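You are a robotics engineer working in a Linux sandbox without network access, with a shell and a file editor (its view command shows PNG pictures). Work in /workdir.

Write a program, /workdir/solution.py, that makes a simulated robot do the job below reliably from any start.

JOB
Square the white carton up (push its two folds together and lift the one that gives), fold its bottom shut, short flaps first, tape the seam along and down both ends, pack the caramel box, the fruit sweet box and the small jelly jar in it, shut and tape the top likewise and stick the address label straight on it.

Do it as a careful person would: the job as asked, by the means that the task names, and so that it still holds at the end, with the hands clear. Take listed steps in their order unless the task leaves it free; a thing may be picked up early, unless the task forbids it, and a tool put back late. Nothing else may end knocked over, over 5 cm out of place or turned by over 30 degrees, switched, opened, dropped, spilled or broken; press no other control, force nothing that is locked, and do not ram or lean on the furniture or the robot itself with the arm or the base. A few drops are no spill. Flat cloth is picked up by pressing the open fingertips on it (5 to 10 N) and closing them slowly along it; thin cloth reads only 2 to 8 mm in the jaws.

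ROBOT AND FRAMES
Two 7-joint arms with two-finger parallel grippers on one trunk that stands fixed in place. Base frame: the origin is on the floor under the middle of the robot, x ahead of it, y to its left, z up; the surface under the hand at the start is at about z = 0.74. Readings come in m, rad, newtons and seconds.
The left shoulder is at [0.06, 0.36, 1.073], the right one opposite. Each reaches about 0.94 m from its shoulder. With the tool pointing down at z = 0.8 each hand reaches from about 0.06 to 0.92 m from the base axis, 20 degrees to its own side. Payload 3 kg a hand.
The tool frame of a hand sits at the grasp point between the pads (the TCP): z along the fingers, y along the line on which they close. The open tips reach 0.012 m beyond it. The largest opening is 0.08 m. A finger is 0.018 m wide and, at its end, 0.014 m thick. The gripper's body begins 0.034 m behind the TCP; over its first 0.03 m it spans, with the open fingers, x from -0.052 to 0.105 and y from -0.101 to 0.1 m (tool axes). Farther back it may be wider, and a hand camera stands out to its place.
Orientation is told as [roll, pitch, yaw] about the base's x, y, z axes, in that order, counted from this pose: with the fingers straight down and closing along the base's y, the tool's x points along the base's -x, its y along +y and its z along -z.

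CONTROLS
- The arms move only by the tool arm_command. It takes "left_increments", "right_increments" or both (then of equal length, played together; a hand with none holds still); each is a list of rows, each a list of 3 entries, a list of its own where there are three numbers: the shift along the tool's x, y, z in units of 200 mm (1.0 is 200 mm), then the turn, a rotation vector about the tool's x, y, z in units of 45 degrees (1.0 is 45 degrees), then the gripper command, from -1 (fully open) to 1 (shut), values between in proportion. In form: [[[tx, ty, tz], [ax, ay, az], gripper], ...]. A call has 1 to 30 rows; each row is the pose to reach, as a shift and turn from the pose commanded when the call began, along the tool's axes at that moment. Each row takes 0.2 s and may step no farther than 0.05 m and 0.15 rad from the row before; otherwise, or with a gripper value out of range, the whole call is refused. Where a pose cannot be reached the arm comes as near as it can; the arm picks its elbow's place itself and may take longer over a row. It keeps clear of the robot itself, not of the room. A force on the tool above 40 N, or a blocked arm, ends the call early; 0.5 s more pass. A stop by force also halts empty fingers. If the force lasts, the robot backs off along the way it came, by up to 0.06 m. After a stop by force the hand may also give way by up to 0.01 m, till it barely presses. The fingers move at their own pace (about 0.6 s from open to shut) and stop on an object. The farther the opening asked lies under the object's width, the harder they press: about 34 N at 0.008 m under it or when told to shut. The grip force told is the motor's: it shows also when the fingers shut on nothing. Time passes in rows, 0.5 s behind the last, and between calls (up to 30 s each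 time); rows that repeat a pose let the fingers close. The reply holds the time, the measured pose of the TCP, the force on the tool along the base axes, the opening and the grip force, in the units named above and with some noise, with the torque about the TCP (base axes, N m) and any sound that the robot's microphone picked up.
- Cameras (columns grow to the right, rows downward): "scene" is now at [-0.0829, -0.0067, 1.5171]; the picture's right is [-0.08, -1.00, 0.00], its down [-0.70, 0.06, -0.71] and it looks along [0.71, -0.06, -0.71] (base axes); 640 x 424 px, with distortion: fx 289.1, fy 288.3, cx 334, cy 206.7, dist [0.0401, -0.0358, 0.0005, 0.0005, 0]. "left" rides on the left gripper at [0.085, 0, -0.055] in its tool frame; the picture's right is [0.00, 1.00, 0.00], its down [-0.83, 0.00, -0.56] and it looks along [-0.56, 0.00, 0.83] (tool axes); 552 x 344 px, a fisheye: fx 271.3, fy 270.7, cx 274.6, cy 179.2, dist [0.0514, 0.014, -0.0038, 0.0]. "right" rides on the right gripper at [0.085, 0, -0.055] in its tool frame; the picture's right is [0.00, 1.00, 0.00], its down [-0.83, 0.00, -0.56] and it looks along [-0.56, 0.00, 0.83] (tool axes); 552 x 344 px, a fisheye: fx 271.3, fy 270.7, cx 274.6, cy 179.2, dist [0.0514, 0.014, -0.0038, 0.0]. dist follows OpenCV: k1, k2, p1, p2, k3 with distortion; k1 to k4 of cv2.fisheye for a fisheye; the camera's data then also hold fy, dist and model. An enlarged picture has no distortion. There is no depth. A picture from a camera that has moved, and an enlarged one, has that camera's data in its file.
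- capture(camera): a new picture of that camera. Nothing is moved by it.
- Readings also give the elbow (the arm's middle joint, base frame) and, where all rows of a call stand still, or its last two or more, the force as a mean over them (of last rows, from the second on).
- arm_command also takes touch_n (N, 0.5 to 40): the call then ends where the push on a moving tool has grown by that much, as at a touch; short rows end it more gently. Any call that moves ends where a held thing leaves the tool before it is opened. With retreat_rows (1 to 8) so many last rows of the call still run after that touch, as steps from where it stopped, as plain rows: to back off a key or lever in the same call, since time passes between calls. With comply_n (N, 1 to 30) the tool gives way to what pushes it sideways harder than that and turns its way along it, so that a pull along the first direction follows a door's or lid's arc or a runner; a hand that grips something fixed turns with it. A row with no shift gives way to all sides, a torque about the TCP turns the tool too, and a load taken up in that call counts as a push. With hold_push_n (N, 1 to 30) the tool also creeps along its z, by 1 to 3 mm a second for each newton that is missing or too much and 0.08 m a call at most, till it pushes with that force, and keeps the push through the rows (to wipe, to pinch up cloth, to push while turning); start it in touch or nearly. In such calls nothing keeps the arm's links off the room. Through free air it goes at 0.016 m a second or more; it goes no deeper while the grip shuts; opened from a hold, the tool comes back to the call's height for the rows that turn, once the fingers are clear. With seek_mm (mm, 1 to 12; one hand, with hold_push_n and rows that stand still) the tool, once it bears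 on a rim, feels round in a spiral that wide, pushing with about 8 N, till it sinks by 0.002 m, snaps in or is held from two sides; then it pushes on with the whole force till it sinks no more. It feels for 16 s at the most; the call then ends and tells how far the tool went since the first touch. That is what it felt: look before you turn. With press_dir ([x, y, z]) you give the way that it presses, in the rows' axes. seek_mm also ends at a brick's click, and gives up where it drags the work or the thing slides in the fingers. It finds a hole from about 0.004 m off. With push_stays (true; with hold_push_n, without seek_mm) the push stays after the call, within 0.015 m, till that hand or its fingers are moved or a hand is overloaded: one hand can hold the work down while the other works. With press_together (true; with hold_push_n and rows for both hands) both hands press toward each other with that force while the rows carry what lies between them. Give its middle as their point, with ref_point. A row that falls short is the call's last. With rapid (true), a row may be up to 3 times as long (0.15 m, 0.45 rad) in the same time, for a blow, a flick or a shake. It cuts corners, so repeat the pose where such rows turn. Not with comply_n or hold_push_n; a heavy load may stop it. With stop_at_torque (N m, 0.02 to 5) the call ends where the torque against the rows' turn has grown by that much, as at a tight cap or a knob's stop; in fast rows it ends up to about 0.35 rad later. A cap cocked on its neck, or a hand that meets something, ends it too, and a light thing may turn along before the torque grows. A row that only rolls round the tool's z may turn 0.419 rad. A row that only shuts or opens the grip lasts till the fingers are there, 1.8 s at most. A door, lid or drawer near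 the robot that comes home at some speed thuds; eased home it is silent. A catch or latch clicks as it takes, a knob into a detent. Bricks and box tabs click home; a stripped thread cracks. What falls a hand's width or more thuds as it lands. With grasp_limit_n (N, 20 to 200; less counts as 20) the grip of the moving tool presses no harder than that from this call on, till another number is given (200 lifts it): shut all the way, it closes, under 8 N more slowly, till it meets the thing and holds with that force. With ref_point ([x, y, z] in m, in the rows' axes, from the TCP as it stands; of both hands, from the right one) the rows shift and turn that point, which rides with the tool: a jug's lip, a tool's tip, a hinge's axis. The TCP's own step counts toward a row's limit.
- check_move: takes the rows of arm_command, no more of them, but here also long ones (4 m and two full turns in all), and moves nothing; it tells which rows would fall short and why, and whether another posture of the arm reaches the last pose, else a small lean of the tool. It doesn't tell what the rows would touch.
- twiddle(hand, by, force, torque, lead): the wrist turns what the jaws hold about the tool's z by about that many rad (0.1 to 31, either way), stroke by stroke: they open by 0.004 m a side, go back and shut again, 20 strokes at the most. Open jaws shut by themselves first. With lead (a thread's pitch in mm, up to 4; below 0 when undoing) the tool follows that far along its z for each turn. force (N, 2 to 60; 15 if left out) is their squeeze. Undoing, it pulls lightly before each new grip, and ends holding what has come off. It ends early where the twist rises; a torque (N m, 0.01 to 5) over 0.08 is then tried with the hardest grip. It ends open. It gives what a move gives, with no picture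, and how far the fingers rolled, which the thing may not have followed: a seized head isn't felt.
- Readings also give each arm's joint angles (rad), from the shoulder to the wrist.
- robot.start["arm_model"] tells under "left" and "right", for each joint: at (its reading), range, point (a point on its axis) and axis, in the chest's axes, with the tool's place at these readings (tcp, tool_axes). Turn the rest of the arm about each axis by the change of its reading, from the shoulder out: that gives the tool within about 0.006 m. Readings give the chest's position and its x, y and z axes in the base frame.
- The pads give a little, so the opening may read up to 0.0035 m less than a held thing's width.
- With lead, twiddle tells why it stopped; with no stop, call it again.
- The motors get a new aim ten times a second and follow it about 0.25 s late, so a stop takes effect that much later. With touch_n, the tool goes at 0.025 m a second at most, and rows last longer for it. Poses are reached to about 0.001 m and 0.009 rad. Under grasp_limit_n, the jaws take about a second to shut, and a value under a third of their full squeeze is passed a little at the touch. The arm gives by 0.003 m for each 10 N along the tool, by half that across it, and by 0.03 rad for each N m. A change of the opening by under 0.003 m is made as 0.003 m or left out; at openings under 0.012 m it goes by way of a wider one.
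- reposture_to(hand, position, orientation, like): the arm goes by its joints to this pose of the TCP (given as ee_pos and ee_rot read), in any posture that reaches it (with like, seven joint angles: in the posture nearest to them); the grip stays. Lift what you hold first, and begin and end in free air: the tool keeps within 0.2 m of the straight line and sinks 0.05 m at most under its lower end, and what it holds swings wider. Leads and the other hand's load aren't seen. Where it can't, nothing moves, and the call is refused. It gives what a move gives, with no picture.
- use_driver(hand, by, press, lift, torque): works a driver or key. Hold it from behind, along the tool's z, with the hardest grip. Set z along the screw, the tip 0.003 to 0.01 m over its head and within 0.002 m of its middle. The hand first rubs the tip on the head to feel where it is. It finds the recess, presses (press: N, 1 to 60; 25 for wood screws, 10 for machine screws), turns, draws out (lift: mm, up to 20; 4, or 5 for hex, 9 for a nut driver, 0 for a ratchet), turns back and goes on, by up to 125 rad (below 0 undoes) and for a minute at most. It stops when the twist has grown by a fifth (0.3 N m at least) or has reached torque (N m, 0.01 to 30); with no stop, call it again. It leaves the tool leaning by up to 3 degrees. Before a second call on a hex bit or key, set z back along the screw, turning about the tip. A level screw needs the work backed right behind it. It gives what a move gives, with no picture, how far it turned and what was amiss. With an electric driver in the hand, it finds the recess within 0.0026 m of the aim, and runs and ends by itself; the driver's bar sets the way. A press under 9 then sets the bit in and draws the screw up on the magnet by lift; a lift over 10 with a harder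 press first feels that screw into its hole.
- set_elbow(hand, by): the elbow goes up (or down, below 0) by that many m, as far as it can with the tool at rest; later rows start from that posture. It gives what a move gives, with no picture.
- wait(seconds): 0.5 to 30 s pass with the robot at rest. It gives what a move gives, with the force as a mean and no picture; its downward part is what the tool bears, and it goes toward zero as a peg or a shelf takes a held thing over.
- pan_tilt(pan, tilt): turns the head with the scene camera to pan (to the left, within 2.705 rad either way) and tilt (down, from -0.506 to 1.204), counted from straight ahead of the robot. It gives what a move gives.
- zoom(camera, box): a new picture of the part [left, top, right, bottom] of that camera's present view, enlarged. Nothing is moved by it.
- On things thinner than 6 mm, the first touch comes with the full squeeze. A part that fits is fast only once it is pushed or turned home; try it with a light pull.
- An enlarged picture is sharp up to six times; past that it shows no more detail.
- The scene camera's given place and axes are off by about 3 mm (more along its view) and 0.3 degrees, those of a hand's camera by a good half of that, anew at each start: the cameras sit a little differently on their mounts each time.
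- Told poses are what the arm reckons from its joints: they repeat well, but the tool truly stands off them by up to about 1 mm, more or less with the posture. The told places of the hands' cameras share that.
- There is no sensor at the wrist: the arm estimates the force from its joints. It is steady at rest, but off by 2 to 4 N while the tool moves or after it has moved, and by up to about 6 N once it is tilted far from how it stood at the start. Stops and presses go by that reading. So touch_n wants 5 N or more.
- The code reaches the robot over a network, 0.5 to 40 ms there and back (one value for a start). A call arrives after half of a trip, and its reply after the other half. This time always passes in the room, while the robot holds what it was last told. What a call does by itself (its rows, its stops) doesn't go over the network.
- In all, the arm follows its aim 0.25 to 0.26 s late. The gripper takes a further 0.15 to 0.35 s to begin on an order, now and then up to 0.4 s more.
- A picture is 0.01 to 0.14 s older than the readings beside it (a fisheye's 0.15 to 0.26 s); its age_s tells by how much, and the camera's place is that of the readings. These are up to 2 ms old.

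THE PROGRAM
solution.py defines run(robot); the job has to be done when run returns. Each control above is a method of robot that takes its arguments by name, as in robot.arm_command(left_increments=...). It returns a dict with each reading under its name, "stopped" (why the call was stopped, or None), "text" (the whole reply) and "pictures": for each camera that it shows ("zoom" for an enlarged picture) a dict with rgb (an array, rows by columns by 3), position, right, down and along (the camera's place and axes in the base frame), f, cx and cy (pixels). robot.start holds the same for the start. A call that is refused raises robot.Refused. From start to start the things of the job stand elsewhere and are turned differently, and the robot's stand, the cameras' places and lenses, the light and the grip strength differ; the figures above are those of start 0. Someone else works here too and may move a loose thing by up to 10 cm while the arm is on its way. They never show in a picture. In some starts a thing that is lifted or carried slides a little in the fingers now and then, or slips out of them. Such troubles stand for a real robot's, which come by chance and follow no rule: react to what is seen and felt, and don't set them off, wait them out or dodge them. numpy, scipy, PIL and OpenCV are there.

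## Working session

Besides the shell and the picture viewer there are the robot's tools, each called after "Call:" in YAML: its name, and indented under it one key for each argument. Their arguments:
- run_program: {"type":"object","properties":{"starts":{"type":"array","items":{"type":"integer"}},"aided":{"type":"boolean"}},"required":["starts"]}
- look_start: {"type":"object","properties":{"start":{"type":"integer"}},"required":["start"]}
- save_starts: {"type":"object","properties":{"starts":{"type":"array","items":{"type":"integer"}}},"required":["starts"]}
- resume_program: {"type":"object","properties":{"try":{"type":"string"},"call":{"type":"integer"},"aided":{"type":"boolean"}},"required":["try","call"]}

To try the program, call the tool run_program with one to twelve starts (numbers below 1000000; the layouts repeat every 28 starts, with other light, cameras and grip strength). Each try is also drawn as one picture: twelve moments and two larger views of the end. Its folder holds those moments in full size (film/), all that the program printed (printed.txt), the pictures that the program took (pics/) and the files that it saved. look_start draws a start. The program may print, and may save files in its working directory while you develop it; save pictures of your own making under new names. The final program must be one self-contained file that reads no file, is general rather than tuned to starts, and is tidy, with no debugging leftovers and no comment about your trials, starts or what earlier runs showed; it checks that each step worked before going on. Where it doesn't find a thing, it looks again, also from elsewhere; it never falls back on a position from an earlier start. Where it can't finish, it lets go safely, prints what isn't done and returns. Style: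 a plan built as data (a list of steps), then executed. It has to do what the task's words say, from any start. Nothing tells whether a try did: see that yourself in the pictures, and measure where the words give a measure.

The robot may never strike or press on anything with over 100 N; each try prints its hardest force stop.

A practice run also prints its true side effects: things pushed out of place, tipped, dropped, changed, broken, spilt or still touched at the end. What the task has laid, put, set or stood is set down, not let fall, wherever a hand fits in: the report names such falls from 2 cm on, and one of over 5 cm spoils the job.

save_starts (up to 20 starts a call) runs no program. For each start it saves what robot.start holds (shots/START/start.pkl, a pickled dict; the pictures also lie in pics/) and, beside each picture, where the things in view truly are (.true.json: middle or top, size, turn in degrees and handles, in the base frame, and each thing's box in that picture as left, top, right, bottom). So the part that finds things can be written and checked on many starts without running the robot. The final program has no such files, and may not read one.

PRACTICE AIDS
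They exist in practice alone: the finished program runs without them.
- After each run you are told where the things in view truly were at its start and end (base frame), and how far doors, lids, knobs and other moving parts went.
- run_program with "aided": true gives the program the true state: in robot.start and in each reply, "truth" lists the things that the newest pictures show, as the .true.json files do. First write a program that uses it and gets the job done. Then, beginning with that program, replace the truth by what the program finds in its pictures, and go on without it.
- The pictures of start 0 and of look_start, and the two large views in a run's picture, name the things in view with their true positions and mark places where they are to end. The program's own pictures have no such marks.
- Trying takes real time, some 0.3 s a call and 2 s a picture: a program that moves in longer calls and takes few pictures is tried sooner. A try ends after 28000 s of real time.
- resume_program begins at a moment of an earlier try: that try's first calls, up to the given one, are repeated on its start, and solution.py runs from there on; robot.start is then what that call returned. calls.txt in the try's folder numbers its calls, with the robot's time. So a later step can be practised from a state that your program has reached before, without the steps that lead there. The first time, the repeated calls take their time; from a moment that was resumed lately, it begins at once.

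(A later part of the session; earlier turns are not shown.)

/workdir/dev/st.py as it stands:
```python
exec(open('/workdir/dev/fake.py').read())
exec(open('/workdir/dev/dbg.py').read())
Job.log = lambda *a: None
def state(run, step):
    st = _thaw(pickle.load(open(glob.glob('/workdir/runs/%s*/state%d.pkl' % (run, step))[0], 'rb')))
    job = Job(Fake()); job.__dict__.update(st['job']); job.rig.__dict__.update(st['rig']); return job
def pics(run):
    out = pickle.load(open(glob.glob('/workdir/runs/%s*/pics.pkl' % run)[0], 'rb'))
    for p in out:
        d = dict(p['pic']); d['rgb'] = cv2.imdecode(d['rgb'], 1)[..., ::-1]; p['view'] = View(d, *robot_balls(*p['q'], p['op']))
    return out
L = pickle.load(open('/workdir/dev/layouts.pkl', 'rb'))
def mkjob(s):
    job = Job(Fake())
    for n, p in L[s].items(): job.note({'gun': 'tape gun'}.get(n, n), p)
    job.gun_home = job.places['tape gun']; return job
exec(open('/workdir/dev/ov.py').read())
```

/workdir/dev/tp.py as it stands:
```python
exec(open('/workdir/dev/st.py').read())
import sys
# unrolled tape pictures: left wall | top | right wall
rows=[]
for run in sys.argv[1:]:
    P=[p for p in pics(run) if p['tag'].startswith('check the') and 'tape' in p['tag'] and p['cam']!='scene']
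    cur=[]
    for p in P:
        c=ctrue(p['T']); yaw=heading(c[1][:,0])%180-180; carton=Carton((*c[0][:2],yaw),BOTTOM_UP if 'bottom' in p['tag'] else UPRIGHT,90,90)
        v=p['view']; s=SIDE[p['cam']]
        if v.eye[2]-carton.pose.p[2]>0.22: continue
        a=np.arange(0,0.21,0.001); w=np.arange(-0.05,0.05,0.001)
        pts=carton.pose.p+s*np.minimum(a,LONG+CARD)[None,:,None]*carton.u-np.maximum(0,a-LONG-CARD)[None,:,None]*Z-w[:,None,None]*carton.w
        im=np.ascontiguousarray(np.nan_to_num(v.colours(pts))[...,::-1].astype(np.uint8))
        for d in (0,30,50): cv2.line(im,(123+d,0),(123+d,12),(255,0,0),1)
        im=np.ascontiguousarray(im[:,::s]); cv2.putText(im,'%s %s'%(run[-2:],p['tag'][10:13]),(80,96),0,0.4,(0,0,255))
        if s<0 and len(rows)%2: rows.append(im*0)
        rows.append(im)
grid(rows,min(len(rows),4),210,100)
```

Call:
run_program:
  starts: [33,40,37,51,34,41,42,44,45,46,49,50]
  aided: true

```text
start 33: the program ran to its end; ended at 1388 s after 654 calls; force stops 0; side effects: none; picture: runs/078_start33/film.png
truly, at the start (base frame, m): white carton middle [0.616, 0.287, 0.742], turned -60.0 degrees; caramel box middle [0.508, 0.521, 0.757], turned 114.0 degrees; white carton inside top [0.575, 0.264, 0.828], turned -60.0 degrees; fruit sweet box middle [0.628, 0.548, 0.755], turned -104.0 degrees; small jelly jar middle [0.747, 0.625, 0.769], turned 154.0 degrees; address label middle [0.729, -0.224, 0.815], turned -75.0 degrees; white carton back bottom flap middle [0.616, 0.092, 0.752], turned to 0.0 degrees (shut 90.0, open 0.0); white carton front bottom flap middle [0.532, 0.239, 0.742], turned to 0.0 degrees (shut 90.0, open 0.0); white carton left bottom flap middle [0.518, 0.272, 0.749],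 turned to 0.0 degrees (shut 90.0, open 0.0); white carton back wall middle [0.7, 0.139, 0.752], turned to 178.0 degrees (shut 90.0, open 0.0); white carton left wall middle [0.599, 0.317, 0.749], turned to 2.0 degrees (shut 90.0, open 0.0); white carton left top flap middle [0.679, 0.363, 0.749], turned to 0.0 degrees (shut 90.0, open 0.0); white carton front top flap middle [0.7, 0.334, 0.742], turned to 0.0 degrees (shut 90.0, open 0.0); red tape gun middle [0.754, -0.044, 0.769], turned 13.0 degrees; white carton back top flap middle [0.784, 0.186, 0.752], turned to 0.0 degrees (shut 90.0, open 0.0)
truly, at the end (base frame, m): white carton middle [0.686, 0.302, 0.795], turned -53.0 degrees; white carton inside top [0.617, 0.251, 0.748], turned -53.0 degrees; address label middle [0.645, 0.279, 0.85], turned 36.0 degrees
truly, parts that move: white carton back bottom flap turns from 90 (shut) to 0 (open) degrees: 0 at the start, -2.8 to 90.4 on the way, 90 at the end; white carton front bottom flap turns from 90 (shut) to 0 (open) degrees: 0 at the start, 0 to 90.6 on the way, 90 at the end; white carton left bottom flap turns from 90 (shut) to 0 (open) degrees: 0 at the start, 0 to 157.7 on the way, 89.7 at the end; white carton back wall turns from 90 (shut) to 0 (open) degrees: 178 at the start, 45 to 178 on the way, 91.1 at the end; white carton left wall turns from 90 (shut) to 0 (open) degrees: 2 at the start, 2 to 135 on the way, 88.9 at the end; white carton left top flap turns from 90 (shut) to 0 (open) degrees: 0 at the start, 0 to 157.1 on the way, 95.8 at the end; white carton front top flap turns from 90 (shut) to 0 (open) degrees: 0 at the start, -0.1 to 90.5 on the way, 90.5 at the end; white carton back top flap turns from 90 (shut) to 0 (open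) degrees: 0 at the start, 0 to 90.5 on the way, 90.4 at the end
FAILED 17 #374 the fruit sweet box catches on something in the carton []
FAILED 17 #389 the fruit sweet box catches on something in the carton []
END #654 real 1736

start 40: the program ran to its end; ended at 660 s after 315 calls; force stops 0; side effects: none; picture: runs/078_start40/film.png
truly, at the start (base frame, m): white carton middle [0.652, 0.291, 0.742], turned -78.0 degrees; caramel box middle [0.473, 0.517, 0.757], turned 18.0 degrees; white carton inside top [0.606, 0.281, 0.828], turned -78.0 degrees; fruit sweet box middle [0.606, 0.634, 0.755], turned -84.0 degrees; small jelly jar middle [0.766, 0.535, 0.769], turned -62.0 degrees; address label middle [0.68, -0.219, 0.815], turned -78.0 degrees; white carton left bottom flap middle [0.555, 0.306, 0.749], turned to 0.0 degrees (shut 90.0, open 0.0); white carton front bottom flap middle [0.558, 0.271, 0.742], turned to 0.0 degrees (shut 90.0, open 0.0); white carton back bottom flap middle [0.594, 0.105, 0.752], turned to 0.0 degrees (shut 90.0, open 0.0); white carton left wall middle [0.645, 0.325, 0.749], turned to 2.0 degrees (shut 90.0, open 0.0); white carton right bottom flap middle [0.605, 0.071, 0.745], turned to -0.0 degrees (shut 90.0, open 0.0); white carton back wall middle [0.688, 0.125, 0.752], turned to 178.0 degrees (shut 90.0, open 0.0); white carton left top flap middle [0.735, 0.345, 0.749], turned to 0.0 degrees (shut 90.0, open 0.0)
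truly, at the end (base frame, m): white carton middle [0.54, 0.027, 0.879], turned -53.0 degrees; caramel box middle [0.421, 0.814, 0.757], turned 11.0 degrees; white carton inside top [0.61, 0.079, 0.926], turned -53.0 degrees; fruit sweet box middle [0.606, 0.634, 0.755], turned -84.0 degrees; small jelly jar middle [0.704, 0.873, 0.769], turned -50.0 degrees; address label middle [0.68, -0.219, 0.815], turned -78.0 degrees
truly, parts that move: white carton left bottom flap turns from 90 (shut) to 0 (open) degrees: 0 at the start, 0 to 157.5 on the way, 96.3 at the end; white carton front bottom flap turns from 90 (shut) to 0 (open) degrees: 0 at the start, 0 to 90.6 on the way, 90.5 at the end; white carton back bottom flap turns from 90 (shut) to 0 (open) degrees: 0 at the start, -2.8 to 90.5 on the way, 90.5 at the end; white carton left wall turns from 90 (shut) to 0 (open) degrees: 2 at the start, 2 to 135 on the way, 89.4 at the end; white carton right bottom flap turns from 90 (shut) to 0 (open) degrees: -0 at the start, -0 to 154.1 on the way, 94.4 at the end; white carton back wall turns from 90 (shut) to 0 (open) degrees: 178 at the start, 45 to 178 on the way, 90.6 at the end; white carton left top flap turns from 90 (shut) to 0 (open) degrees: 0 at the start, 0 to 0 on the way, 0 at the end; white carton front top flap turns from 90 (shut) to 0 (open) degrees: 0 at the start, -0.4 to 0.8 on the way, 0.4 at the end
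FAILED 14 #295 the arms find no way there together ['close_in', 'approach_both']
FAILED 14 #304 the arms find no way there together ['close_in', 'approach_both']
FAILED 14 #312 the arms find no way there together ['close_in', 'approach_both']
GAVE UP
END #315 real 869

start 37: the program ran to its end; ended at 1285 s after 620 calls; force stops 0; side effects: none; picture: runs/078_start37/film.png
truly, at the start (base frame, m): white carton middle [0.61, -0.104, 0.742], turned -101.0 degrees; caramel box middle [0.578, 0.121, 0.757], turned -165.0 degrees; white carton inside top [0.564, -0.094, 0.828], turned -101.0 degrees; fruit sweet box middle [0.75, 0.127, 0.755], turned -66.0 degrees; small jelly jar middle [0.844, 0.02, 0.769], turned -143.0 degrees; address label middle [0.464, -0.61, 0.815], turned -112.0 degrees; white carton back wall middle [0.576, -0.27, 0.752], turned to 178.0 degrees (shut 90.0, open 0.0); white carton back bottom flap middle [0.482, -0.251, 0.752], turned to 0.0 degrees (shut 90.0, open 0.0); white carton left bottom flap middle [0.526, -0.051, 0.749], turned to 0.0 degrees (shut 90.0, open 0.0); white carton back top flap middle [0.67, -0.289, 0.752], turned to 0.0 degrees (shut 90.0, open 0.0); white carton left wall middle [0.617, -0.069, 0.749], turned to 2.0 degrees (shut 90.0, open 0.0); white carton front bottom flap middle [0.515, -0.085, 0.742], turned to 0.0 degrees (shut 90.0, open 0.0); red tape gun middle [0.55, -0.469, 0.769], turned -10.0 degrees; white carton front top flap middle [0.704, -0.123, 0.742], turned to 0.0 degrees (shut 90.0, open 0.0); white carton left top flap middle [0.707, -0.088, 0.749], turned to 0.0 degrees (shut 90.0, open 0.0); leaflet middle [0.921, -0.285, 0.873], turned -107.0 degrees
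truly, at the end (base frame, m): white carton middle [0.649, 0.085, 0.795], turned -58.0 degrees; small jelly jar middle [0.543, -0.003, 0.775], turned 68.0 degrees; address label middle [0.612, 0.059, 0.85], turned -148.0 degrees; label feeder middle [0.488, -0.62, 0.777], turned -112.0 degrees
truly, parts that move: white carton back wall turns from 90 (shut) to 0 (open) degrees: 178 at the start, 45 to 178 on the way, 90.3 at the end; white carton back bottom flap turns from 90 (shut) to 0 (open) degrees: 0 at the start, -2.9 to 90.6 on the way, 90 at the end; white carton left bottom flap turns from 90 (shut) to 0 (open) degrees: 0 at the start, 0 to 157 on the way, 89.7 at the end; white carton back top flap turns from 90 (shut) to 0 (open) degrees: 0 at the start, 0 to 90.6 on the way, 90.5 at the end; white carton left wall turns from 90 (shut) to 0 (open) degrees: 2 at the start, 2 to 135 on the way, 89.7 at the end; white carton front bottom flap turns from 90 (shut) to 0 (open) degrees: 0 at the start, 0 to 90.6 on the way, 90 at the end; white carton front top flap turns from 90 (shut) to 0 (open) degrees: 0 at the start, -0.4 to 90.6 on the way, 90.6 at the end; white carton left top flap turns from 90 (shut) to 0 (open) degrees: 0 at the start, 0 to 156.7 on the way, 95.8 at the end
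FAILED 13 #253 the tape does not cover the seam and both ends []
END #619 real 1670

start 51: the program ran to its end; ended at 1147 s after 526 calls; force stops 0; side effects: none; picture: runs/078_start51/film.png
truly, at the start (base frame, m): caramel box middle [0.644, 0.352, 0.757], turned -37.0 degrees; white carton inside top [0.586, 0.144, 0.828], turned -80.0 degrees; fruit sweet box middle [0.562, 0.468, 0.755], turned 99.0 degrees; small jelly jar middle [0.737, 0.413, 0.769], turned -138.0 degrees; address label middle [0.741, -0.358, 0.815], turned -100.0 degrees; white carton back wall middle [0.663, -0.014, 0.752], turned to 178.0 degrees (shut 90.0, open 0.0); white carton back bottom flap middle [0.569, -0.032, 0.752], turned to 0.0 degrees (shut 90.0, open 0.0); white carton back top flap middle [0.758, 0.003, 0.752], turned to 0.0 degrees (shut 90.0, open 0.0); red tape gun middle [0.806, -0.164, 0.769], turned 3.0 degrees; white carton front bottom flap middle [0.538, 0.135, 0.742], turned to 0.0 degrees (shut 90.0, open 0.0); white carton left wall middle [0.626, 0.187, 0.749], turned to 2.0 degrees (shut 90.0, open 0.0); white carton front top flap middle [0.727, 0.17, 0.742], turned to 0.0 degrees (shut 90.0, open 0.0); white carton left bottom flap middle [0.535, 0.171, 0.749], turned to 0.0 degrees (shut 90.0, open 0.0); white carton left top flap middle [0.717, 0.204, 0.749], turned to 0.0 degrees (shut 90.0, open 0.0); label feeder middle [0.766, -0.362, 0.777], turned -100.0 degrees
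truly, at the end (base frame, m): white carton middle [0.68, 0.133, 0.795], turned -59.0 degrees; white carton inside top [0.606, 0.088, 0.748], turned -59.0 degrees; address label middle [0.641, 0.106, 0.85], turned -149.0 degrees
truly, parts that move: white carton back wall turns from 90 (shut) to 0 (open) degrees: 178 at the start, 45 to 178 on the way, 90.9 at the end; white carton back bottom flap turns from 90 (shut) to 0 (open) degrees: 0 at the start, -2.8 to 90.5 on the way, 90 at the end; white carton back top flap turns from 90 (shut) to 0 (open) degrees: 0 at the start, -0.1 to 90.5 on the way, 90.4 at the end; white carton front bottom flap turns from 90 (shut) to 0 (open) degrees: 0 at the start, 0 to 90.6 on the way, 90 at the end; white carton left wall turns from 90 (shut) to 0 (open) degrees: 2 at the start, 2 to 135 on the way, 89.1 at the end; white carton front top flap turns from 90 (shut) to 0 (open) degrees: 0 at the start, 0 to 90.5 on the way, 90.5 at the end; white carton left bottom flap turns from 90 (shut) to 0 (open) degrees: 0 at the start, 0 to 160.7 on the way, 89.7 at the end; white carton left top flap turns from 90 (shut) to 0 (open) degrees: 0 at the start, 0 to 156 on the way, 95.3 at the end
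FAILED 17 #321 the fruit sweet box catches on something in the carton []
END #526 real 1478

start 34: the program ran to its end; ended at 414 s after 193 calls; force stops 0; side effects: none; picture: runs/078_start34/film.png
truly, at the start (base frame, m): white carton middle [0.689, -0.012, 0.742], turned -74.0 degrees; caramel box middle [0.607, 0.225, 0.757], turned 29.0 degrees; white carton inside top [0.643, -0.025, 0.828], turned -74.0 degrees; fruit sweet box middle [0.712, 0.355, 0.755], turned 55.0 degrees; small jelly jar middle [0.826, 0.174, 0.769], turned 67.0 degrees; address label middle [0.566, -0.535, 0.815], turned -100.0 degrees; white carton back bottom flap middle [0.642, -0.201, 0.752], turned to 0.0 degrees (shut 90.0, open 0.0); white carton left bottom flap middle [0.59, -0.003, 0.749], turned to 0.0 degrees (shut 90.0, open 0.0); white carton left wall middle [0.679, 0.022, 0.749], turned to 2.0 degrees (shut 90.0, open 0.0); white carton front bottom flap middle [0.596, -0.038, 0.742], turned to 0.0 degrees (shut 90.0, open 0.0); white carton back wall middle [0.735, -0.175, 0.752], turned to 178.0 degrees (shut 90.0, open 0.0); white carton left top flap middle [0.768, 0.047, 0.749], turned to 0.0 degrees (shut 90.0, open 0.0); red tape gun middle [0.714, -0.362, 0.769], turned 0.0 degrees; label feeder middle [0.591, -0.54, 0.777], turned -100.0 degrees; white carton front top flap middle [0.781, 0.014, 0.742], turned to 0.0 degrees (shut 90.0, open 0.0)
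truly, at the end (base frame, m): white carton middle [0.512, 0.007, 0.879], turned -56.0 degrees; caramel box middle [0.536, 0.558, 0.757], turned 0.0 degrees; white carton inside top [0.584, 0.055, 0.926], turned -56.0 degrees; fruit sweet box middle [0.656, 0.557, 0.755], turned 89.0 degrees; small jelly jar middle [0.849, 0.554, 0.769], turned 85.0 degrees; address label middle [0.566, -0.535, 0.815], turned -100.0 degrees
truly, parts that move: white carton back bottom flap turns from 90 (shut) to 0 (open) degrees: 0 at the start, -2.8 to 84.5 on the way, 41.6 at the end; white carton left bottom flap turns from 90 (shut) to 0 (open) degrees: 0 at the start, 0 to 158.4 on the way, 96.8 at the end; white carton left wall turns from 90 (shut) to 0 (open) degrees: 2 at the start, 2 to 135 on the way, 88.9 at the end; white carton front bottom flap turns from 90 (shut) to 0 (open) degrees: 0 at the start, 0 to 86.4 on the way, 42.6 at the end; white carton back wall turns from 90 (shut) to 0 (open) degrees: 178 at the start, 45 to 178 on the way, 91.1 at the end; white carton left top flap turns from 90 (shut) to 0 (open) degrees: 0 at the start, 0 to 0 on the way, 0 at the end; white carton front top flap turns from 90 (shut) to 0 (open) degrees: 0 at the start, 0 to 0.7 on the way, 0.5 at the end; white carton back top flap turns from 90 (shut) to 0 (open) degrees: -0 at the start, -0.1 to 0.7 on the way, 0.5 at the end
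FAILED 11 #180 the right arm was stopped on its way ['poise_gun', 'travel', 'swing']
FAILED 10 #193 the right arm finds no way there ['take', 'reach_for', 'approach']
FAILED 10 #193 the right arm finds no way there ['take', 'reach_for', 'approach']
FAILED 10 #193 the right arm finds no way there ['take', 'reach_for', 'approach']
GAVE UP
END #193 real 549

start 41: the program ran to its end; ended at 1168 s after 562 calls; force stops 0; side effects: none; picture: runs/078_start41/film.png
truly, at the start (base frame, m): white carton middle [0.695, 0.074, 0.742], turned -89.0 degrees; caramel box middle [0.851, 0.273, 0.757], turned -22.0 degrees; white carton inside top [0.648, 0.073, 0.828], turned -89.0 degrees; fruit sweet box middle [0.661, 0.276, 0.755], turned -18.0 degrees; small jelly jar middle [0.881, 0.178, 0.769], turned 83.0 degrees; address label middle [0.622, -0.432, 0.815], turned -89.0 degrees; white carton right bottom flap middle [0.605, -0.132, 0.745], turned to -0.0 degrees (shut 90.0, open 0.0); white carton back bottom flap middle [0.601, -0.097, 0.752], turned to 0.0 degrees (shut 90.0, open 0.0); red tape gun middle [0.733, -0.3, 0.769], turned 1.0 degrees; white carton back wall middle [0.697, -0.096, 0.752], turned to 178.0 degrees (shut 90.0, open 0.0); label feeder middle [0.648, -0.432, 0.777], turned -89.0 degrees; white carton back top flap middle [0.793, -0.095, 0.752], turned to 0.0 degrees (shut 90.0, open 0.0); white carton left bottom flap middle [0.602, 0.108, 0.749], turned to 0.0 degrees (shut 90.0, open 0.0); white carton left wall middle [0.694, 0.109, 0.749], turned to 2.0 degrees (shut 90.0, open 0.0); white carton front bottom flap middle [0.599, 0.073, 0.742], turned to 0.0 degrees (shut 90.0, open 0.0); white carton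 left top flap middle [0.787, 0.11, 0.749], turned to 0.0 degrees (shut 90.0, open 0.0)
truly, at the end (base frame, m): white carton middle [0.684, 0.143, 0.795], turned -55.0 degrees; caramel box middle [0.658, 0.093, 0.763], turned 36.0 degrees; white carton inside top [0.613, 0.093, 0.748], turned -55.0 degrees; small jelly jar middle [0.582, 0.048, 0.775], turned -32.0 degrees; address label middle [0.651, 0.11, 0.85], turned -146.0 degrees
truly, parts that move: white carton right bottom flap turns from 90 (shut) to 0 (open) degrees: -0 at the start, -0 to 150.2 on the way, 89.7 at the end; white carton back bottom flap turns from 90 (shut) to 0 (open) degrees: 0 at the start, -2.8 to 90.5 on the way, 90 at the end; white carton back wall turns from 90 (shut) to 0 (open) degrees: 178 at the start, 45 to 178 on the way, 91 at the end; white carton back top flap turns from 90 (shut) to 0 (open) degrees: 0 at the start, 0 to 90.5 on the way, 90.4 at the end; white carton left bottom flap turns from 90 (shut) to 0 (open) degrees: 0 at the start, 0 to 160.1 on the way, 89.7 at the end; white carton left wall turns from 90 (shut) to 0 (open) degrees: 2 at the start, 2 to 135 on the way, 89 at the end; white carton front bottom flap turns from 90 (shut) to 0 (open) degrees: 0 at the start, 0 to 90.6 on the way, 90 at the end; white carton left top flap turns from 90 (shut) to 0 (open) degrees: 0 at the start, 0 to 156.5 on the way, 95.6 at the end
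FAILED 16 #290 the left arm finds no way there ['take', 'reach_for', 'approach']
END #562 real 1462

start 42: the program ran to its end; ended at 1111 s after 536 calls; force stops 0; side effects: none; picture: runs/078_start42/film.png
truly, at the start (base frame, m): white carton middle [0.634, 0.044, 0.742], turned -96.0 degrees; caramel box middle [0.557, 0.226, 0.757], turned 168.0 degrees; white carton inside top [0.587, 0.049, 0.828], turned -96.0 degrees; fruit sweet box middle [0.656, 0.379, 0.755], turned -126.0 degrees; small jelly jar middle [0.831, 0.191, 0.769], turned -71.0 degrees; address label middle [0.503, -0.45, 0.815], turned -96.0 degrees; white carton back wall middle [0.617, -0.125, 0.752], turned to 178.0 degrees (shut 90.0, open 0.0); white carton left bottom flap middle [0.546, 0.088, 0.749], turned to 0.0 degrees (shut 90.0, open 0.0); white carton left wall middle [0.638, 0.079, 0.749], turned to 2.0 degrees (shut 90.0, open 0.0); white carton back top flap middle [0.713, -0.135, 0.752], turned to 0.0 degrees (shut 90.0, open 0.0); red tape gun middle [0.629, -0.332, 0.769], turned -6.0 degrees; white carton back bottom flap middle [0.521, -0.115, 0.752], turned to 0.0 degrees (shut 90.0, open 0.0); white carton left top flap middle [0.73, 0.069, 0.749], turned to 0.0 degrees (shut 90.0, open 0.0); white carton front bottom flap middle [0.538, 0.054, 0.742], turned to 0.0 degrees (shut 90.0, open 0.0); white carton front top flap middle [0.73, 0.034, 0.742], turned to 0.0 degrees (shut 90.0, open 0.0); label feeder middle [0.529, -0.453, 0.777], turned -96.0 degrees
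truly, at the end (base frame, m): white carton middle [0.658, 0.097, 0.795], turned -57.0 degrees; caramel box middle [0.625, 0.043, 0.763], turned -145.0 degrees; white carton inside top [0.585, 0.05, 0.748], turned -57.0 degrees; small jelly jar middle [0.551, 0.007, 0.774], turned -158.0 degrees; address label middle [0.619, 0.066, 0.85], turned -147.0 degrees; label feeder middle [0.529, -0.453, 0.777], turned -96.0 degrees
truly, parts that move: white carton back wall turns from 90 (shut) to 0 (open) degrees: 178 at the start, 45 to 178 on the way, 90 at the end; white carton left bottom flap turns from 90 (shut) to 0 (open) degrees: 0 at the start, 0 to 156.1 on the way, 89.7 at the end; white carton left wall turns from 90 (shut) to 0 (open) degrees: 2 at the start, 2 to 135 on the way, 90 at the end; white carton back top flap turns from 90 (shut) to 0 (open) degrees: 0 at the start, 0 to 90.6 on the way, 90.5 at the end; white carton back bottom flap turns from 90 (shut) to 0 (open) degrees: 0 at the start, -2.9 to 90.6 on the way, 90 at the end; white carton left top flap turns from 90 (shut) to 0 (open) degrees: 0 at the start, 0 to 155.3 on the way, 94.9 at the end; white carton front bottom flap turns from 90 (shut) to 0 (open) degrees: 0 at the start, 0 to 90.6 on the way, 90 at the end; white carton front top flap turns from 90 (shut) to 0 (open) degrees: 0 at the start, 0 to 90.6 on the way, 90.5 at the end
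END #536 real 1435

start 44: the program ran to its end; ended at 306 s after 187 calls; force stops 0; side effects: none; picture: runs/078_start44/film.png
truly, at the start (base frame, m): white carton middle [0.674, -0.095, 0.742], turned -90.0 degrees; caramel box middle [0.665, 0.131, 0.757], turned -117.0 degrees; white carton inside top [0.627, -0.095, 0.828], turned -90.0 degrees; fruit sweet box middle [0.738, 0.254, 0.755], turned 140.0 degrees; small jelly jar middle [0.866, 0.185, 0.769], turned -28.0 degrees; address label middle [0.528, -0.629, 0.815], turned -109.0 degrees; white carton back bottom flap middle [0.577, -0.265, 0.752], turned to 0.0 degrees (shut 90.0, open 0.0); white carton back wall middle [0.674, -0.265, 0.752], turned to 178.0 degrees (shut 90.0, open 0.0); red tape gun middle [0.663, -0.453, 0.769], turned -21.0 degrees; white carton back top flap middle [0.77, -0.265, 0.752], turned to 0.0 degrees (shut 90.0, open 0.0); white carton front bottom flap middle [0.577, -0.095, 0.742], turned to 0.0 degrees (shut 90.0, open 0.0); white carton left bottom flap middle [0.581, -0.06, 0.749], turned to 0.0 degrees (shut 90.0, open 0.0); white carton left wall middle [0.674, -0.06, 0.749], turned to 2.0 degrees (shut 90.0, open 0.0); white carton front top flap middle [0.77, -0.095, 0.742], turned to 0.0 degrees (shut 90.0, open 0.0); white carton left top flap middle [0.766, -0.06, 0.749], turned to 0.0 degrees (shut 90.0, open 0.0); label feeder middle [0.552, -0.638, 0.777], turned -109.0 degrees
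truly, at the end (base frame, m): white carton middle [0.626, -0.005, 0.742], turned -82.0 degrees; caramel box middle [0.631, 0.473, 0.757], turned -11.0 degrees; white carton inside top [0.579, -0.012, 0.828], turned -82.0 degrees; fruit sweet box middle [0.738, 0.254, 0.755], turned 140.0 degrees; small jelly jar middle [0.866, 0.185, 0.769], turned -28.0 degrees; address label middle [0.528, -0.629, 0.815], turned -109.0 degrees
truly, parts that move: white carton back bottom flap turns from 90 (shut) to 0 (open) degrees: 0 at the start, 0 to 0 on the way, 0 at the end; white carton back wall turns from 90 (shut) to 0 (open) degrees: 178 at the start, 178 to 178 on the way, 178 at the end; white carton back top flap turns from 90 (shut) to 0 (open) degrees: 0 at the start, 0 to 0 on the way, 0 at the end; white carton front bottom flap turns from 90 (shut) to 0 (open) degrees: 0 at the start, 0 to 0 on the way, 0 at the end; white carton left bottom flap turns from 90 (shut) to 0 (open) degrees: 0 at the start, 0 to 0 on the way, 0 at the end; white carton left wall turns from 90 (shut) to 0 (open) degrees: 2 at the start, 2 to 2 on the way, 2 at the end; white carton front top flap turns from 90 (shut) to 0 (open) degrees: 0 at the start, 0 to 0 on the way, 0 at the end; white carton left top flap turns from 90 (shut) to 0 (open) degrees: 0 at the start, 0 to 0 on the way, 0 at the end
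FAILED 4 #74 the flat carton does not slide along ['slide']
FAILED 4 #129 the flat carton does not slide along ['slide']
FAILED 4 #184 the flat carton does not slide along ['slide']
GAVE UP
END #187 real 407

start 45: the program ran to its end; ended at 1175 s after 551 calls; force stops 1, the hardest at 44 N; side effects: none; picture: runs/078_start45/film.png
truly, at the start (base frame, m): white carton middle [0.686, -0.137, 0.742], turned -103.0 degrees; caramel box middle [0.67, 0.121, 0.757], turned 141.0 degrees; white carton inside top [0.64, -0.127, 0.828], turned -103.0 degrees; fruit sweet box middle [0.848, 0.104, 0.755], turned -26.0 degrees; small jelly jar middle [0.922, 0.194, 0.769], turned -104.0 degrees; address label middle [0.652, -0.645, 0.815], turned -93.0 degrees; white carton back bottom flap middle [0.554, -0.282, 0.752], turned to 0.0 degrees (shut 90.0, open 0.0); white carton back wall middle [0.648, -0.303, 0.752], turned to 178.0 degrees (shut 90.0, open 0.0); white carton front bottom flap middle [0.592, -0.116, 0.742], turned to 0.0 degrees (shut 90.0, open 0.0); white carton left bottom flap middle [0.603, -0.083, 0.749], turned to 0.0 degrees (shut 90.0, open 0.0)
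truly, at the end (base frame, m): white carton middle [0.75, 0.088, 0.795], turned -58.0 degrees; address label middle [0.71, 0.07, 0.85], turned 31.0 degrees
truly, parts that move: white carton back bottom flap turns from 90 (shut) to 0 (open) degrees: 0 at the start, -2.6 to 90.5 on the way, 90 at the end; white carton back wall turns from 90 (shut) to 0 (open) degrees: 178 at the start, 45 to 178 on the way, 90.6 at the end; white carton front bottom flap turns from 90 (shut) to 0 (open) degrees: 0 at the start, 0 to 90.6 on the way, 90 at the end; white carton left bottom flap turns from 90 (shut) to 0 (open) degrees: 0 at the start, 0 to 157 on the way, 89.7 at the end; white carton left top flap turns from 90 (shut) to 0 (open) degrees: 0 at the start, 0 to 153.8 on the way, 94 at the end; white carton left wall turns from 90 (shut) to 0 (open) degrees: 2 at the start, 2 to 135 on the way, 89.4 at the end; white carton front top flap turns from 90 (shut) to 0 (open) degrees: 0 at the start, -0.9 to 90.5 on the way, 90.5 at the end; white carton back top flap turns from 90 (shut) to 0 (open) degrees: 0 at the start, 0 to 90.6 on the way, 90.5 at the end
FAILED 2 #31 the left arm was stopped on its way ['shift_goods', 'put', 'approach']
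END #551 real 1445

start 46: the program ran to its end; ended at 1249 s after 581 calls; force stops 0; side effects: none; picture: runs/078_start46/film.png
truly, at the start (base frame, m): caramel box middle [0.697, 0.353, 0.757], turned -118.0 degrees; white carton inside top [0.689, 0.139, 0.828], turned -96.0 degrees; fruit sweet box middle [0.896, 0.425, 0.755], turned 118.0 degrees; small jelly jar middle [0.893, 0.278, 0.769], turned -84.0 degrees; address label middle [0.577, -0.408, 0.815], turned -92.0 degrees; red tape gun middle [0.728, -0.261, 0.769], turned -11.0 degrees; white carton back wall middle [0.718, -0.035, 0.752], turned to 178.0 degrees (shut 90.0, open 0.0); white carton back bottom flap middle [0.622, -0.025, 0.752], turned to 0.0 degrees (shut 90.0, open 0.0); white carton back top flap middle [0.814, -0.045, 0.752], turned to 0.0 degrees (shut 90.0, open 0.0); label feeder middle [0.603, -0.409, 0.777], turned -92.0 degrees; white carton left bottom flap middle [0.648, 0.179, 0.749], turned to 0.0 degrees (shut 90.0, open 0.0); white carton front bottom flap middle [0.64, 0.144, 0.742], turned to 0.0 degrees (shut 90.0, open 0.0)
truly, at the end (base frame, m): white carton middle [0.739, 0.147, 0.795], turned -54.0 degrees; white carton inside top [0.669, 0.096, 0.748], turned -54.0 degrees; small jelly jar middle [0.641, 0.058, 0.774], turned 160.0 degrees; address label middle [0.706, 0.115, 0.85], turned -145.0 degrees
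truly, parts that move: white carton back wall turns from 90 (shut) to 0 (open) degrees: 178 at the start, 45 to 178 on the way, 91 at the end; white carton back bottom flap turns from 90 (shut) to 0 (open) degrees: 0 at the start, -2.9 to 90.6 on the way, 90 at the end; white carton back top flap turns from 90 (shut) to 0 (open) degrees: 0 at the start, 0 to 90.5 on the way, 90.4 at the end; white carton left bottom flap turns from 90 (shut) to 0 (open) degrees: 0 at the start, 0 to 152.8 on the way, 89.7 at the end; white carton front bottom flap turns from 90 (shut) to 0 (open) degrees: 0 at the start, 0 to 90.5 on the way, 90 at the end; white carton left top flap turns from 90 (shut) to 0 (open) degrees: 0 at the start, 0 to 153.8 on the way, 94 at the end; white carton front top flap turns from 90 (shut) to 0 (open) degrees: 0 at the start, -1.5 to 90.5 on the way, 90.4 at the end; white carton left wall turns from 90 (shut) to 0 (open) degrees: 2 at the start, 2 to 135 on the way, 89 at the end
FAILED 9 #164 the carton has moved ['close_in', 'confirm']
END #581 real 1598

start 49: the program ran to its end; ended at 1262 s after 614 calls; force stops 2, the hardest at 46 N; side effects: none; picture: runs/078_start49/film.png
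truly, at the start (base frame, m): white carton middle [0.651, 0.255, 0.742], turned -82.0 degrees; caramel box middle [0.534, 0.572, 0.757], turned -90.0 degrees; white carton inside top [0.604, 0.248, 0.828], turned -82.0 degrees; fruit sweet box middle [0.62, 0.538, 0.755], turned -88.0 degrees; small jelly jar middle [0.79, 0.567, 0.769], turned -44.0 degrees; address label middle [0.646, -0.257, 0.815], turned -82.0 degrees; white carton back bottom flap middle [0.58, 0.073, 0.752], turned to 0.0 degrees (shut 90.0, open 0.0); white carton back wall middle [0.676, 0.087, 0.752], turned to 178.0 degrees (shut 90.0, open 0.0); red tape gun middle [0.739, -0.111, 0.769], turned 8.0 degrees; white carton front bottom flap middle [0.555, 0.241, 0.742], turned to 0.0 degrees (shut 90.0, open 0.0); white carton back top flap middle [0.771, 0.101, 0.752], turned to 0.0 degrees (shut 90.0, open 0.0); label feeder middle [0.672, -0.253, 0.777], turned -82.0 degrees; white carton left bottom flap middle [0.554, 0.276, 0.749], turned to 0.0 degrees (shut 90.0, open 0.0); white carton left wall middle [0.646, 0.289, 0.749], turned to 2.0 degrees (shut 90.0, open 0.0); white carton front top flap middle [0.746, 0.269, 0.742], turned to 0.0 degrees (shut 90.0, open 0.0); white carton left top flap middle [0.737, 0.303, 0.749], turned to 0.0 degrees (shut 90.0, open 0.0)
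truly, at the end (base frame, m): white carton middle [0.641, 0.262, 0.795], turned -54.0 degrees; white carton inside top [0.571, 0.212, 0.748], turned -54.0 degrees; address label middle [0.606, 0.228, 0.85], turned -146.0 degrees
truly, parts that move: white carton back bottom flap turns from 90 (shut) to 0 (open) degrees: 0 at the start, -2.9 to 90.6 on the way, 90 at the end; white carton back wall turns from 90 (shut) to 0 (open) degrees: 178 at the start, 45 to 178 on the way, 91 at the end; white carton front bottom flap turns from 90 (shut) to 0 (open) degrees: 0 at the start, 0 to 90.5 on the way, 90 at the end; white carton back top flap turns from 90 (shut) to 0 (open) degrees: 0 at the start, -1 to 90.5 on the way, 90.4 at the end; white carton left bottom flap turns from 90 (shut) to 0 (open) degrees: 0 at the start, 0 to 153.8 on the way, 89.7 at the end; white carton left wall turns from 90 (shut) to 0 (open) degrees: 2 at the start, 2 to 135 on the way, 89 at the end; white carton front top flap turns from 90 (shut) to 0 (open) degrees: 0 at the start, -0.1 to 90.5 on the way, 90.5 at the end; white carton left top flap turns from 90 (shut) to 0 (open) degrees: 0 at the start, 0 to 157.3 on the way, 96 at the end
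FAILED 11 #225 the right arm finds no way there ['check_gun', 'put', 'approach']
END #613 real 1579

start 50: the program ran to its end; ended at 1172 s after 575 calls; force stops 0; side effects: none; picture: runs/078_start50/film.png
truly, at the start (base frame, m): white carton middle [0.675, 0.034, 0.742], turned -99.0 degrees; caramel box middle [0.629, 0.378, 0.757], turned -150.0 degrees; white carton inside top [0.628, 0.041, 0.828], turned -99.0 degrees; fruit sweet box middle [0.908, 0.172, 0.755], turned 103.0 degrees; small jelly jar middle [0.789, 0.225, 0.769], turned 2.0 degrees; address label middle [0.52, -0.453, 0.815], turned -99.0 degrees; white carton back bottom flap middle [0.554, -0.119, 0.752], turned to 0.0 degrees (shut 90.0, open 0.0); white carton right bottom flap middle [0.553, -0.155, 0.745], turned to -0.0 degrees (shut 90.0, open 0.0); white carton back wall middle [0.649, -0.134, 0.752], turned to 178.0 degrees (shut 90.0, open 0.0); white carton left bottom flap middle [0.588, 0.083, 0.749], turned to 0.0 degrees (shut 90.0, open 0.0); red tape gun middle [0.652, -0.341, 0.769], turned -9.0 degrees; white carton back top flap middle [0.744, -0.148, 0.752], turned to 0.0 degrees (shut 90.0, open 0.0); white carton front bottom flap middle [0.579, 0.049, 0.742], turned to 0.0 degrees (shut 90.0, open 0.0); white carton left wall middle [0.68, 0.069, 0.749], turned to 2.0 degrees (shut 90.0, open 0.0); label feeder middle [0.546, -0.457, 0.777], turned -99.0 degrees; white carton left top flap middle [0.771, 0.055, 0.749], turned to 0.0 degrees (shut 90.0, open 0.0)
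truly, at the end (base frame, m): white carton middle [0.654, 0.098, 0.795], turned -54.0 degrees; address label middle [0.611, 0.069, 0.85], turned -145.0 degrees
truly, parts that move: white carton back bottom flap turns from 90 (shut) to 0 (open) degrees: 0 at the start, -2.9 to 90.4 on the way, 90 at the end; white carton right bottom flap turns from 90 (shut) to 0 (open) degrees: -0 at the start, -0 to 167.7 on the way, 89.7 at the end; white carton back wall turns from 90 (shut) to 0 (open) degrees: 178 at the start, 45 to 178 on the way, 90.1 at the end; white carton left bottom flap turns from 90 (shut) to 0 (open) degrees: 0 at the start, 0 to 148 on the way, 89.7 at the end; white carton back top flap turns from 90 (shut) to 0 (open) degrees: 0 at the start, -0.1 to 90.6 on the way, 90.6 at the end; white carton front bottom flap turns from 90 (shut) to 0 (open) degrees: 0 at the start, 0 to 90.4 on the way, 90 at the end; white carton left wall turns from 90 (shut) to 0 (open) degrees: 2 at the start, 2 to 135 on the way, 89.9 at the end; white carton left top flap turns from 90 (shut) to 0 (open) degrees: 0 at the start, 0 to 153.9 on the way, 95.7 at the end
END #574 real 1482
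```

```bash
cd /workdir; sed -n '/== 1 /,/== 2 /p' runs/078_start44/log.txt | sed 's/ F \[.*//' | cut -c1-140; sed -n '/== 4 /,$p' runs/078_start44/log.txt | cut -c1-120 | head -14; echo; sed -n '/== 10 /,$p' runs/078_start34/log.txt | sed 's/ F \[.*//'| cut -c1-140 | head -16; echo; grep -B3 -A6 "STOP" runs/078_start45/log.txt | sed 's/ F \[.*//'| cut -c1-170 | head -14;  echo; sed -n '/== 10 /,/== 12/p' runs/078_start49/log.txt | sed 's/ F \[.*//'| cut -c1-150 | grep -v -E "rolled|bear|sight"; grep STOP runs/078_start49/log.txt
```

```text
== 1 choose where to work #8 t=7 real 22
#8 benches 9.8 2.0
#8 places [-0.04 0.09 0. ] [ 0.59 0.03 -57. ] [0. 0.]
== 2 set the goods aside #8 t=7 real 133
== 4 slide the flat carton between the hands #24 t=60 real 176
  find flat carton [  0.671  -0.094 -89.775] 0.84 0.90 ERR -3,1/0.2
  find flat carton [  0.627  -0.017 -75.21 ] 0.65 0.91 ERR 0,-0/-0.3
  find flat carton [  0.628  -0.02  -75.034] 0.59 0.79 ERR 0,-3/-0.2
  find flat carton [  0.62   -0.009 -76.91 ] 0.65 0.85 ERR -1,-4/-0.1
  find flat carton [  0.621  -0.006 -76.913] 0.60 0.82 ERR -0,-1/-0.1
  find flat carton [  0.619  -0.004 -77.238] 0.65 0.89 ERR -1,0/-0.2
  find flat carton [  0.62   -0.006 -77.113] 0.60 0.81 ERR -0,-2/-0.0
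  find flat carton [  0.62   -0.005 -77.78 ] 0.65 0.93 ERR 1,-1/-0.2
  find flat carton [  0.619  -0.005 -77.466] 0.60 0.79 ERR -0,-1/0.1
FAILED 4 #74 the flat carton does not slide along ['slide']
== 4 slide the flat carton between the hands #77 t=144 real 260
  find flat carton [  0.62   -0.003 -77.91 ] 0.64 0.84 ERR -0,1/-0.1
  find flat carton [  0.62   -0.005 -78.005] 0.59 0.79 ERR 0,-1/-0.2

== 10 take the tape gun #160 t=360 real 493
  find tape gun [ 0.713 -0.362 -0.037] 0.74 0.88 ERR -1,0/-0.0
== 11 tape the bottom #173 t=382 real 512
#175 sight [0.585 0.053] [-57.3 -2.7 0. 0.6 1.4 -2.1] 0.89 ERR -1,1/-0.7 bb=42 fb=43 lb=97 rb=95 th=88.7 c=[0.586 0.052 0.879] yaw=-56.6 til
  !SLIP #180 red tape gun [ 37. -17.  17.] [140.  68. 236.] -76.0 127
  STOP #180 stopped (right hand): the held thing left the tool; the commanded pose is now the measured one
  reposture off by 1.12
FAILED 11 #180 the right arm was stopped on its way ['poise_gun', 'travel', 'swing']
  !SLIP #182 red tape gun [140.  68. 236.] [-198.   35.  334.] -60.0 176
  find tape gun [  0.873  -0.229 -67.469] 0.38 0.32 ERR 31,-85/-7.5
  find tape gun [  0.871  -0.119 -60.643] 0.51 0.70 ERR 29,25/-0.6
== 10 take the tape gun #191 t=410 real 546
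FAILED 10 #193 the right arm finds no way there ['take', 'reach_for', 'approach']
== 10 take the tape gun #193 t=414 real 549
FAILED 10 #193 the right arm finds no way there ['take', 'reach_for', 'approach']
== 10 take the tape gun #193 t=414 real 549

  find jelly jar [0.924 0.196 0.   ] 0.99 0.88 ERR 2,2/0.0
#22 spots caramel box 12 [array([ 0.7245, 0.4536, -13.2014])]
  find caramel box [  0.667   0.125 141.214] 1.00 1.00 ERR -3,4/0.2
  STOP #31 stopped (left hand): the held thing left the tool; the commanded pose is now the measured one
FAILED 2 #31 the left arm was stopped on its way ['shift_goods', 'put', 'approach']
  !SLIP #32 caramel box [ -40. -152.  113.] [-152. -226.  270.] 153.0 0
  !SLIP #33 caramel box [-152. -226.  270.] [-291. -266.  363.] 153.0 0
  !SLIP #34 caramel box [-291. -266.  363.] [-421. -258.  394.] 153.0 0
  find caramel box [  0.717   0.273 154.   ] 0.98 0.84 ERR -7,9/1.0
== 2 set the goods aside #38 t=78 real 179
--
#267 sight [0.67 0.049] [-57. -1.2 -1. -1.1 -2.7 -5.8] 0.67 ERR 2,0/-0.1 lb=96 rb=95 th=89.4 c=[0.669 0.049 0.879] yaw=-56.9 tilt=0.0
#267 sight [0.669 0.05 ] [-56.7 -0.3 -0.6 -0.1 -0.4 8.6] 0.70 ERR 0,2/0.2 lb=96 rb=95 th=89.4 c=[0.669 0.049 0.879] yaw=-56.9 tilt=0.0
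#279 confirm [0.665 0.054] [-56.5 -1.8 -0.2 -0.1 0.4 0.1] 0.62 ERR -3,5/0.4 lb=96 rb=95 th=89.4 c=[0.669 0.049 0.879] yaw=-56.9 tilt=0.0

== 10 take the tape gun #204 t=440 real 584
  find tape gun [ 0.86  -0.302  8.645] 0.90 0.93 ERR 2,4/0.6
== 11 tape the bottom #218 t=465 real 602
#224 poised 26 1.9
#225 in hand 0.0006 0.4167
FAILED 11 #225 the right arm finds no way there ['check_gun', 'put', 'approach']
== 10 take the tape gun #225 t=478 real 619
== 11 tape the bottom #225 t=478 real 619
#230 poised 26 1.7
#231 in hand -0.0 0.625
#235 confirm [0.594 0.055] [-52.9 -2.5 0. 0.5 -0.9 -1. ] 0.82 ERR 1,-3/0.2 bb=43 fb=43 lb=94 rb=98 th=89.0 c=[0.593 0.058 0.879] yaw=-53.2 tilt=0.0
#237 held rol [186. 0. 20.] w=22.1 G=39 M=-0.07 off [-1. 1. 1.]
#246 steady 3 1.2 0.0146
== 12 put the tape gun down #258 t=568 real 746
  STOP #306 stopped in row 28 (right hand): the force on the tool passed its limit at 46 N (the readings are from after the stop); the commanded pose is now the measured on
  STOP #570 stopped in row 1 (right hand): the force on the tool passed its limit at 41 N (the readings are from after the stop); the commanded pose is now the measured one
```

```bash
cd /workdir && for s in 33 51 37 41 42 45 46 49 50; do echo "-- $s $(grep -E ' (lowered|out) ' runs/078_start$s/log.txt | sed 's/ F \[.*//; s/#[0-9]* //; s/lowered //' | tr -d "',()" | tr '\n' '|') $(sed -n '/== 19/,/== 20/p' runs/078_start$s/log.txt | grep folded | grep -o '[lr]t=[0-9]*' | tr '\n' ' ')"; done; grep -B3 -A2 "STOP #306\|STOP #570" runs/078_start49/log.txt | cut -c1-200; python3 dev/tp.py 078
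```

```text
-- 33   NOTE right hand out of reach approached as far as the arm can: row 4 row 4: the arm is stretched; short by 0.01 m and 0.0 rad left joints allow a turn about the tools z of [45 45 256 46 46 256 46 45 256] [0.178 -0.194 -0.061 2.527 0.173 0.691 0.637] [0.298 1.122 0.175 0.49 0.01 1.58 -0.271]|-0.0019|out [c 24 30 25 8 f -661 362 15 0 s -351 392 29 0]|0.0209|0.0204|-0.0029|out [c 29 31 23 6 f -32 -18 22 0]|-0.0022|out [c 28 29 23 6 f -35 -19 22 0 s 17 -49 35 5]| lt=157 rt=154 lt=0 
-- 51 -0.0019|out [c 23 32 26 10 f -479 182 15 0 s -482 466 29 0]|0.0213|-0.003|out [c 29 31 24 6 f -29 -20 22 8 s -473 479 29 0]|-0.0018|out [c 27 30 24 6 f -33 -21 22 4 s 17 -51 35 5]| lt=155 rt=154 lt=0 
-- 37 -0.0011|out [c 23 33 26 12 f -234 235 15 0 s -155 460 29 0]|-0.002|out [c 32 31 24 7 f -28 -21 22 8 s -154 460 29 0]|-0.0013|out [c 26 31 23 6 f -34 -21 22 8 s 18 -52 35 5]| lt=156 rt=154 lt=0 
-- 41 -0.0019|out [c 22 32 26 10 f -348 261 15 0 s -302 496 29 0]|-0.0022|out [c 30 34 24 6 f -28 -20 22 8 s -314 491 29 0]|-0.0017|out [c 25 35 24 6 f -34 -19 22 7 s 17 -53 35 5]| lt=156 rt=154 lt=0 
-- 42 -0.0029|out [c 23 31 26 12 f -407 385 15 0 s 13 283 29 0]|0.0016|out [c 28 31 26 11 f -29 -21 24 12 s 14 283 29 0]|-0.0019|out [c 27 30 24 6 f -34 -21 22 4 s 17 -52 35 5]| lt=155 rt=154 lt=0 
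-- 45 -0.002|out [c 23 33 26 11 f -234 200 15 0 s -176 380 29 0]|-0.0024|out [c 30 34 25 9 f -26 -23 24 12 s -181 378 29 0]|-0.0022|out [c 26 33 23 6 f -35 -25 23 0 s 18 -56 35 5]| lt=154 rt=156 lt=0 
-- 46 -0.0017|out [c 23 30 26 11 f -382 282 15 0 s -359 457 29 0]|-0.0027|out [c 29 33 23 6 f -29 -17 22 8 s -358 458 29 0]|-0.0014|out [c 26 33 23 6 f -34 -19 22 0 s 17 -47 35 5]| lt=153 rt=155 lt=0 
-- 49 -0.0012|out [c 23 33 26 11 f -612 432 15 0 s -305 461 29 0]|-0.0024|out [c 30 32 24 7 f -28 -21 22 8 s -303 463 29 0]|-0.0018|out [c 25 33 23 6 f -35 -21 22 3 s 17 -54 35 5]| lt=157 rt=155 lt=0 
-- 50 -0.0016|out [c 24 30 23 5 f -329 286 15 0 s -262 530 29 0]|0.005|out [c 26 31 23 6 f -29 -25 22 7 s -255 535 29 0]|-0.0019|out [c 26 32 23 6 f -32 -26 22 4 s 18 -55 35 5]| lt=154 rt=157 lt=0 
#290 sight [0.593 0.054] [-53. -0.7 -0.9 -0.9 1.3 1. ] 0.68 ERR -0,-3/-0.1 lb=94 rb=98 th=89.0 c=[0.593 0.057 0.879] yaw=-52.9 tilt=0.0
#290 sight [0.592 0.056] [-53.4 -1.7 0.4 0.4 -0.7 -0. ] 0.70 ERR -1,-1/-0.5 lb=94 rb=98 th=89.0 c=[0.593 0.057 0.879] yaw=-52.9 tilt=0.0
#301 confirm [0.597 0.054] [-51.9 -2.6 -0.8 0.1 -0.9 -1. ] 0.70 ERR 3,-3/1.0 lb=94 rb=98 th=89.0 c=[0.593 0.057 0.879] yaw=-52.9 tilt=0.0
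  STOP #306 stopped in row 28 (right hand): the force on the tool passed its limit at 46 N (the readings are from after the stop); the commanded pose is now the measured on
#306 down F [-3. -1. -3.] [2. 2. 3.] lb=94 rb=96 th=89.0 c=[0.59 0.051 0.795] yaw=-54.5 tilt=0.0
#307 free F [ 0. -2. -2.] [-0. -1. 3.] lb=94 rb=96 th=89.0 c=[0.594 0.053 0.795] yaw=-54.5 tilt=0.0
--
== 28 take the label #561 t=1166 real 1459
  find label [ 0.642 -0.254  8.811] 0.98 1.00 ERR -4,3/0.8
#567 benches (1, 30) F [-0. -1. 0.] [ 1. -0. 0.] rt=95 th=89.0 c=[0.573 0.207 0.795] yaw=-55.6 tilt=0.2
  STOP #570 stopped in row 1 (right hand): the force on the tool passed its limit at 41 N (the readings are from after the stop); the commanded pose is now the measured one
#570 pinched 0.0003 [-27. 22. 41.] yaw -26 tilt 0 F [-0. -1. -1.] [ 2. -1. 1.] rt=95 th=89.0 c=[0.573 0.206 0.795] yaw=-55.5 tilt=0.0
#571 drawn 0.0003 [-29. -8. 46.] yaw -26 tilt 47 F [-1. -1. -2.] [2. 1. 1.] rt=95 th=89.0 c=[0.573 0.206 0.795] yaw=-55.5 tilt=0.1
```

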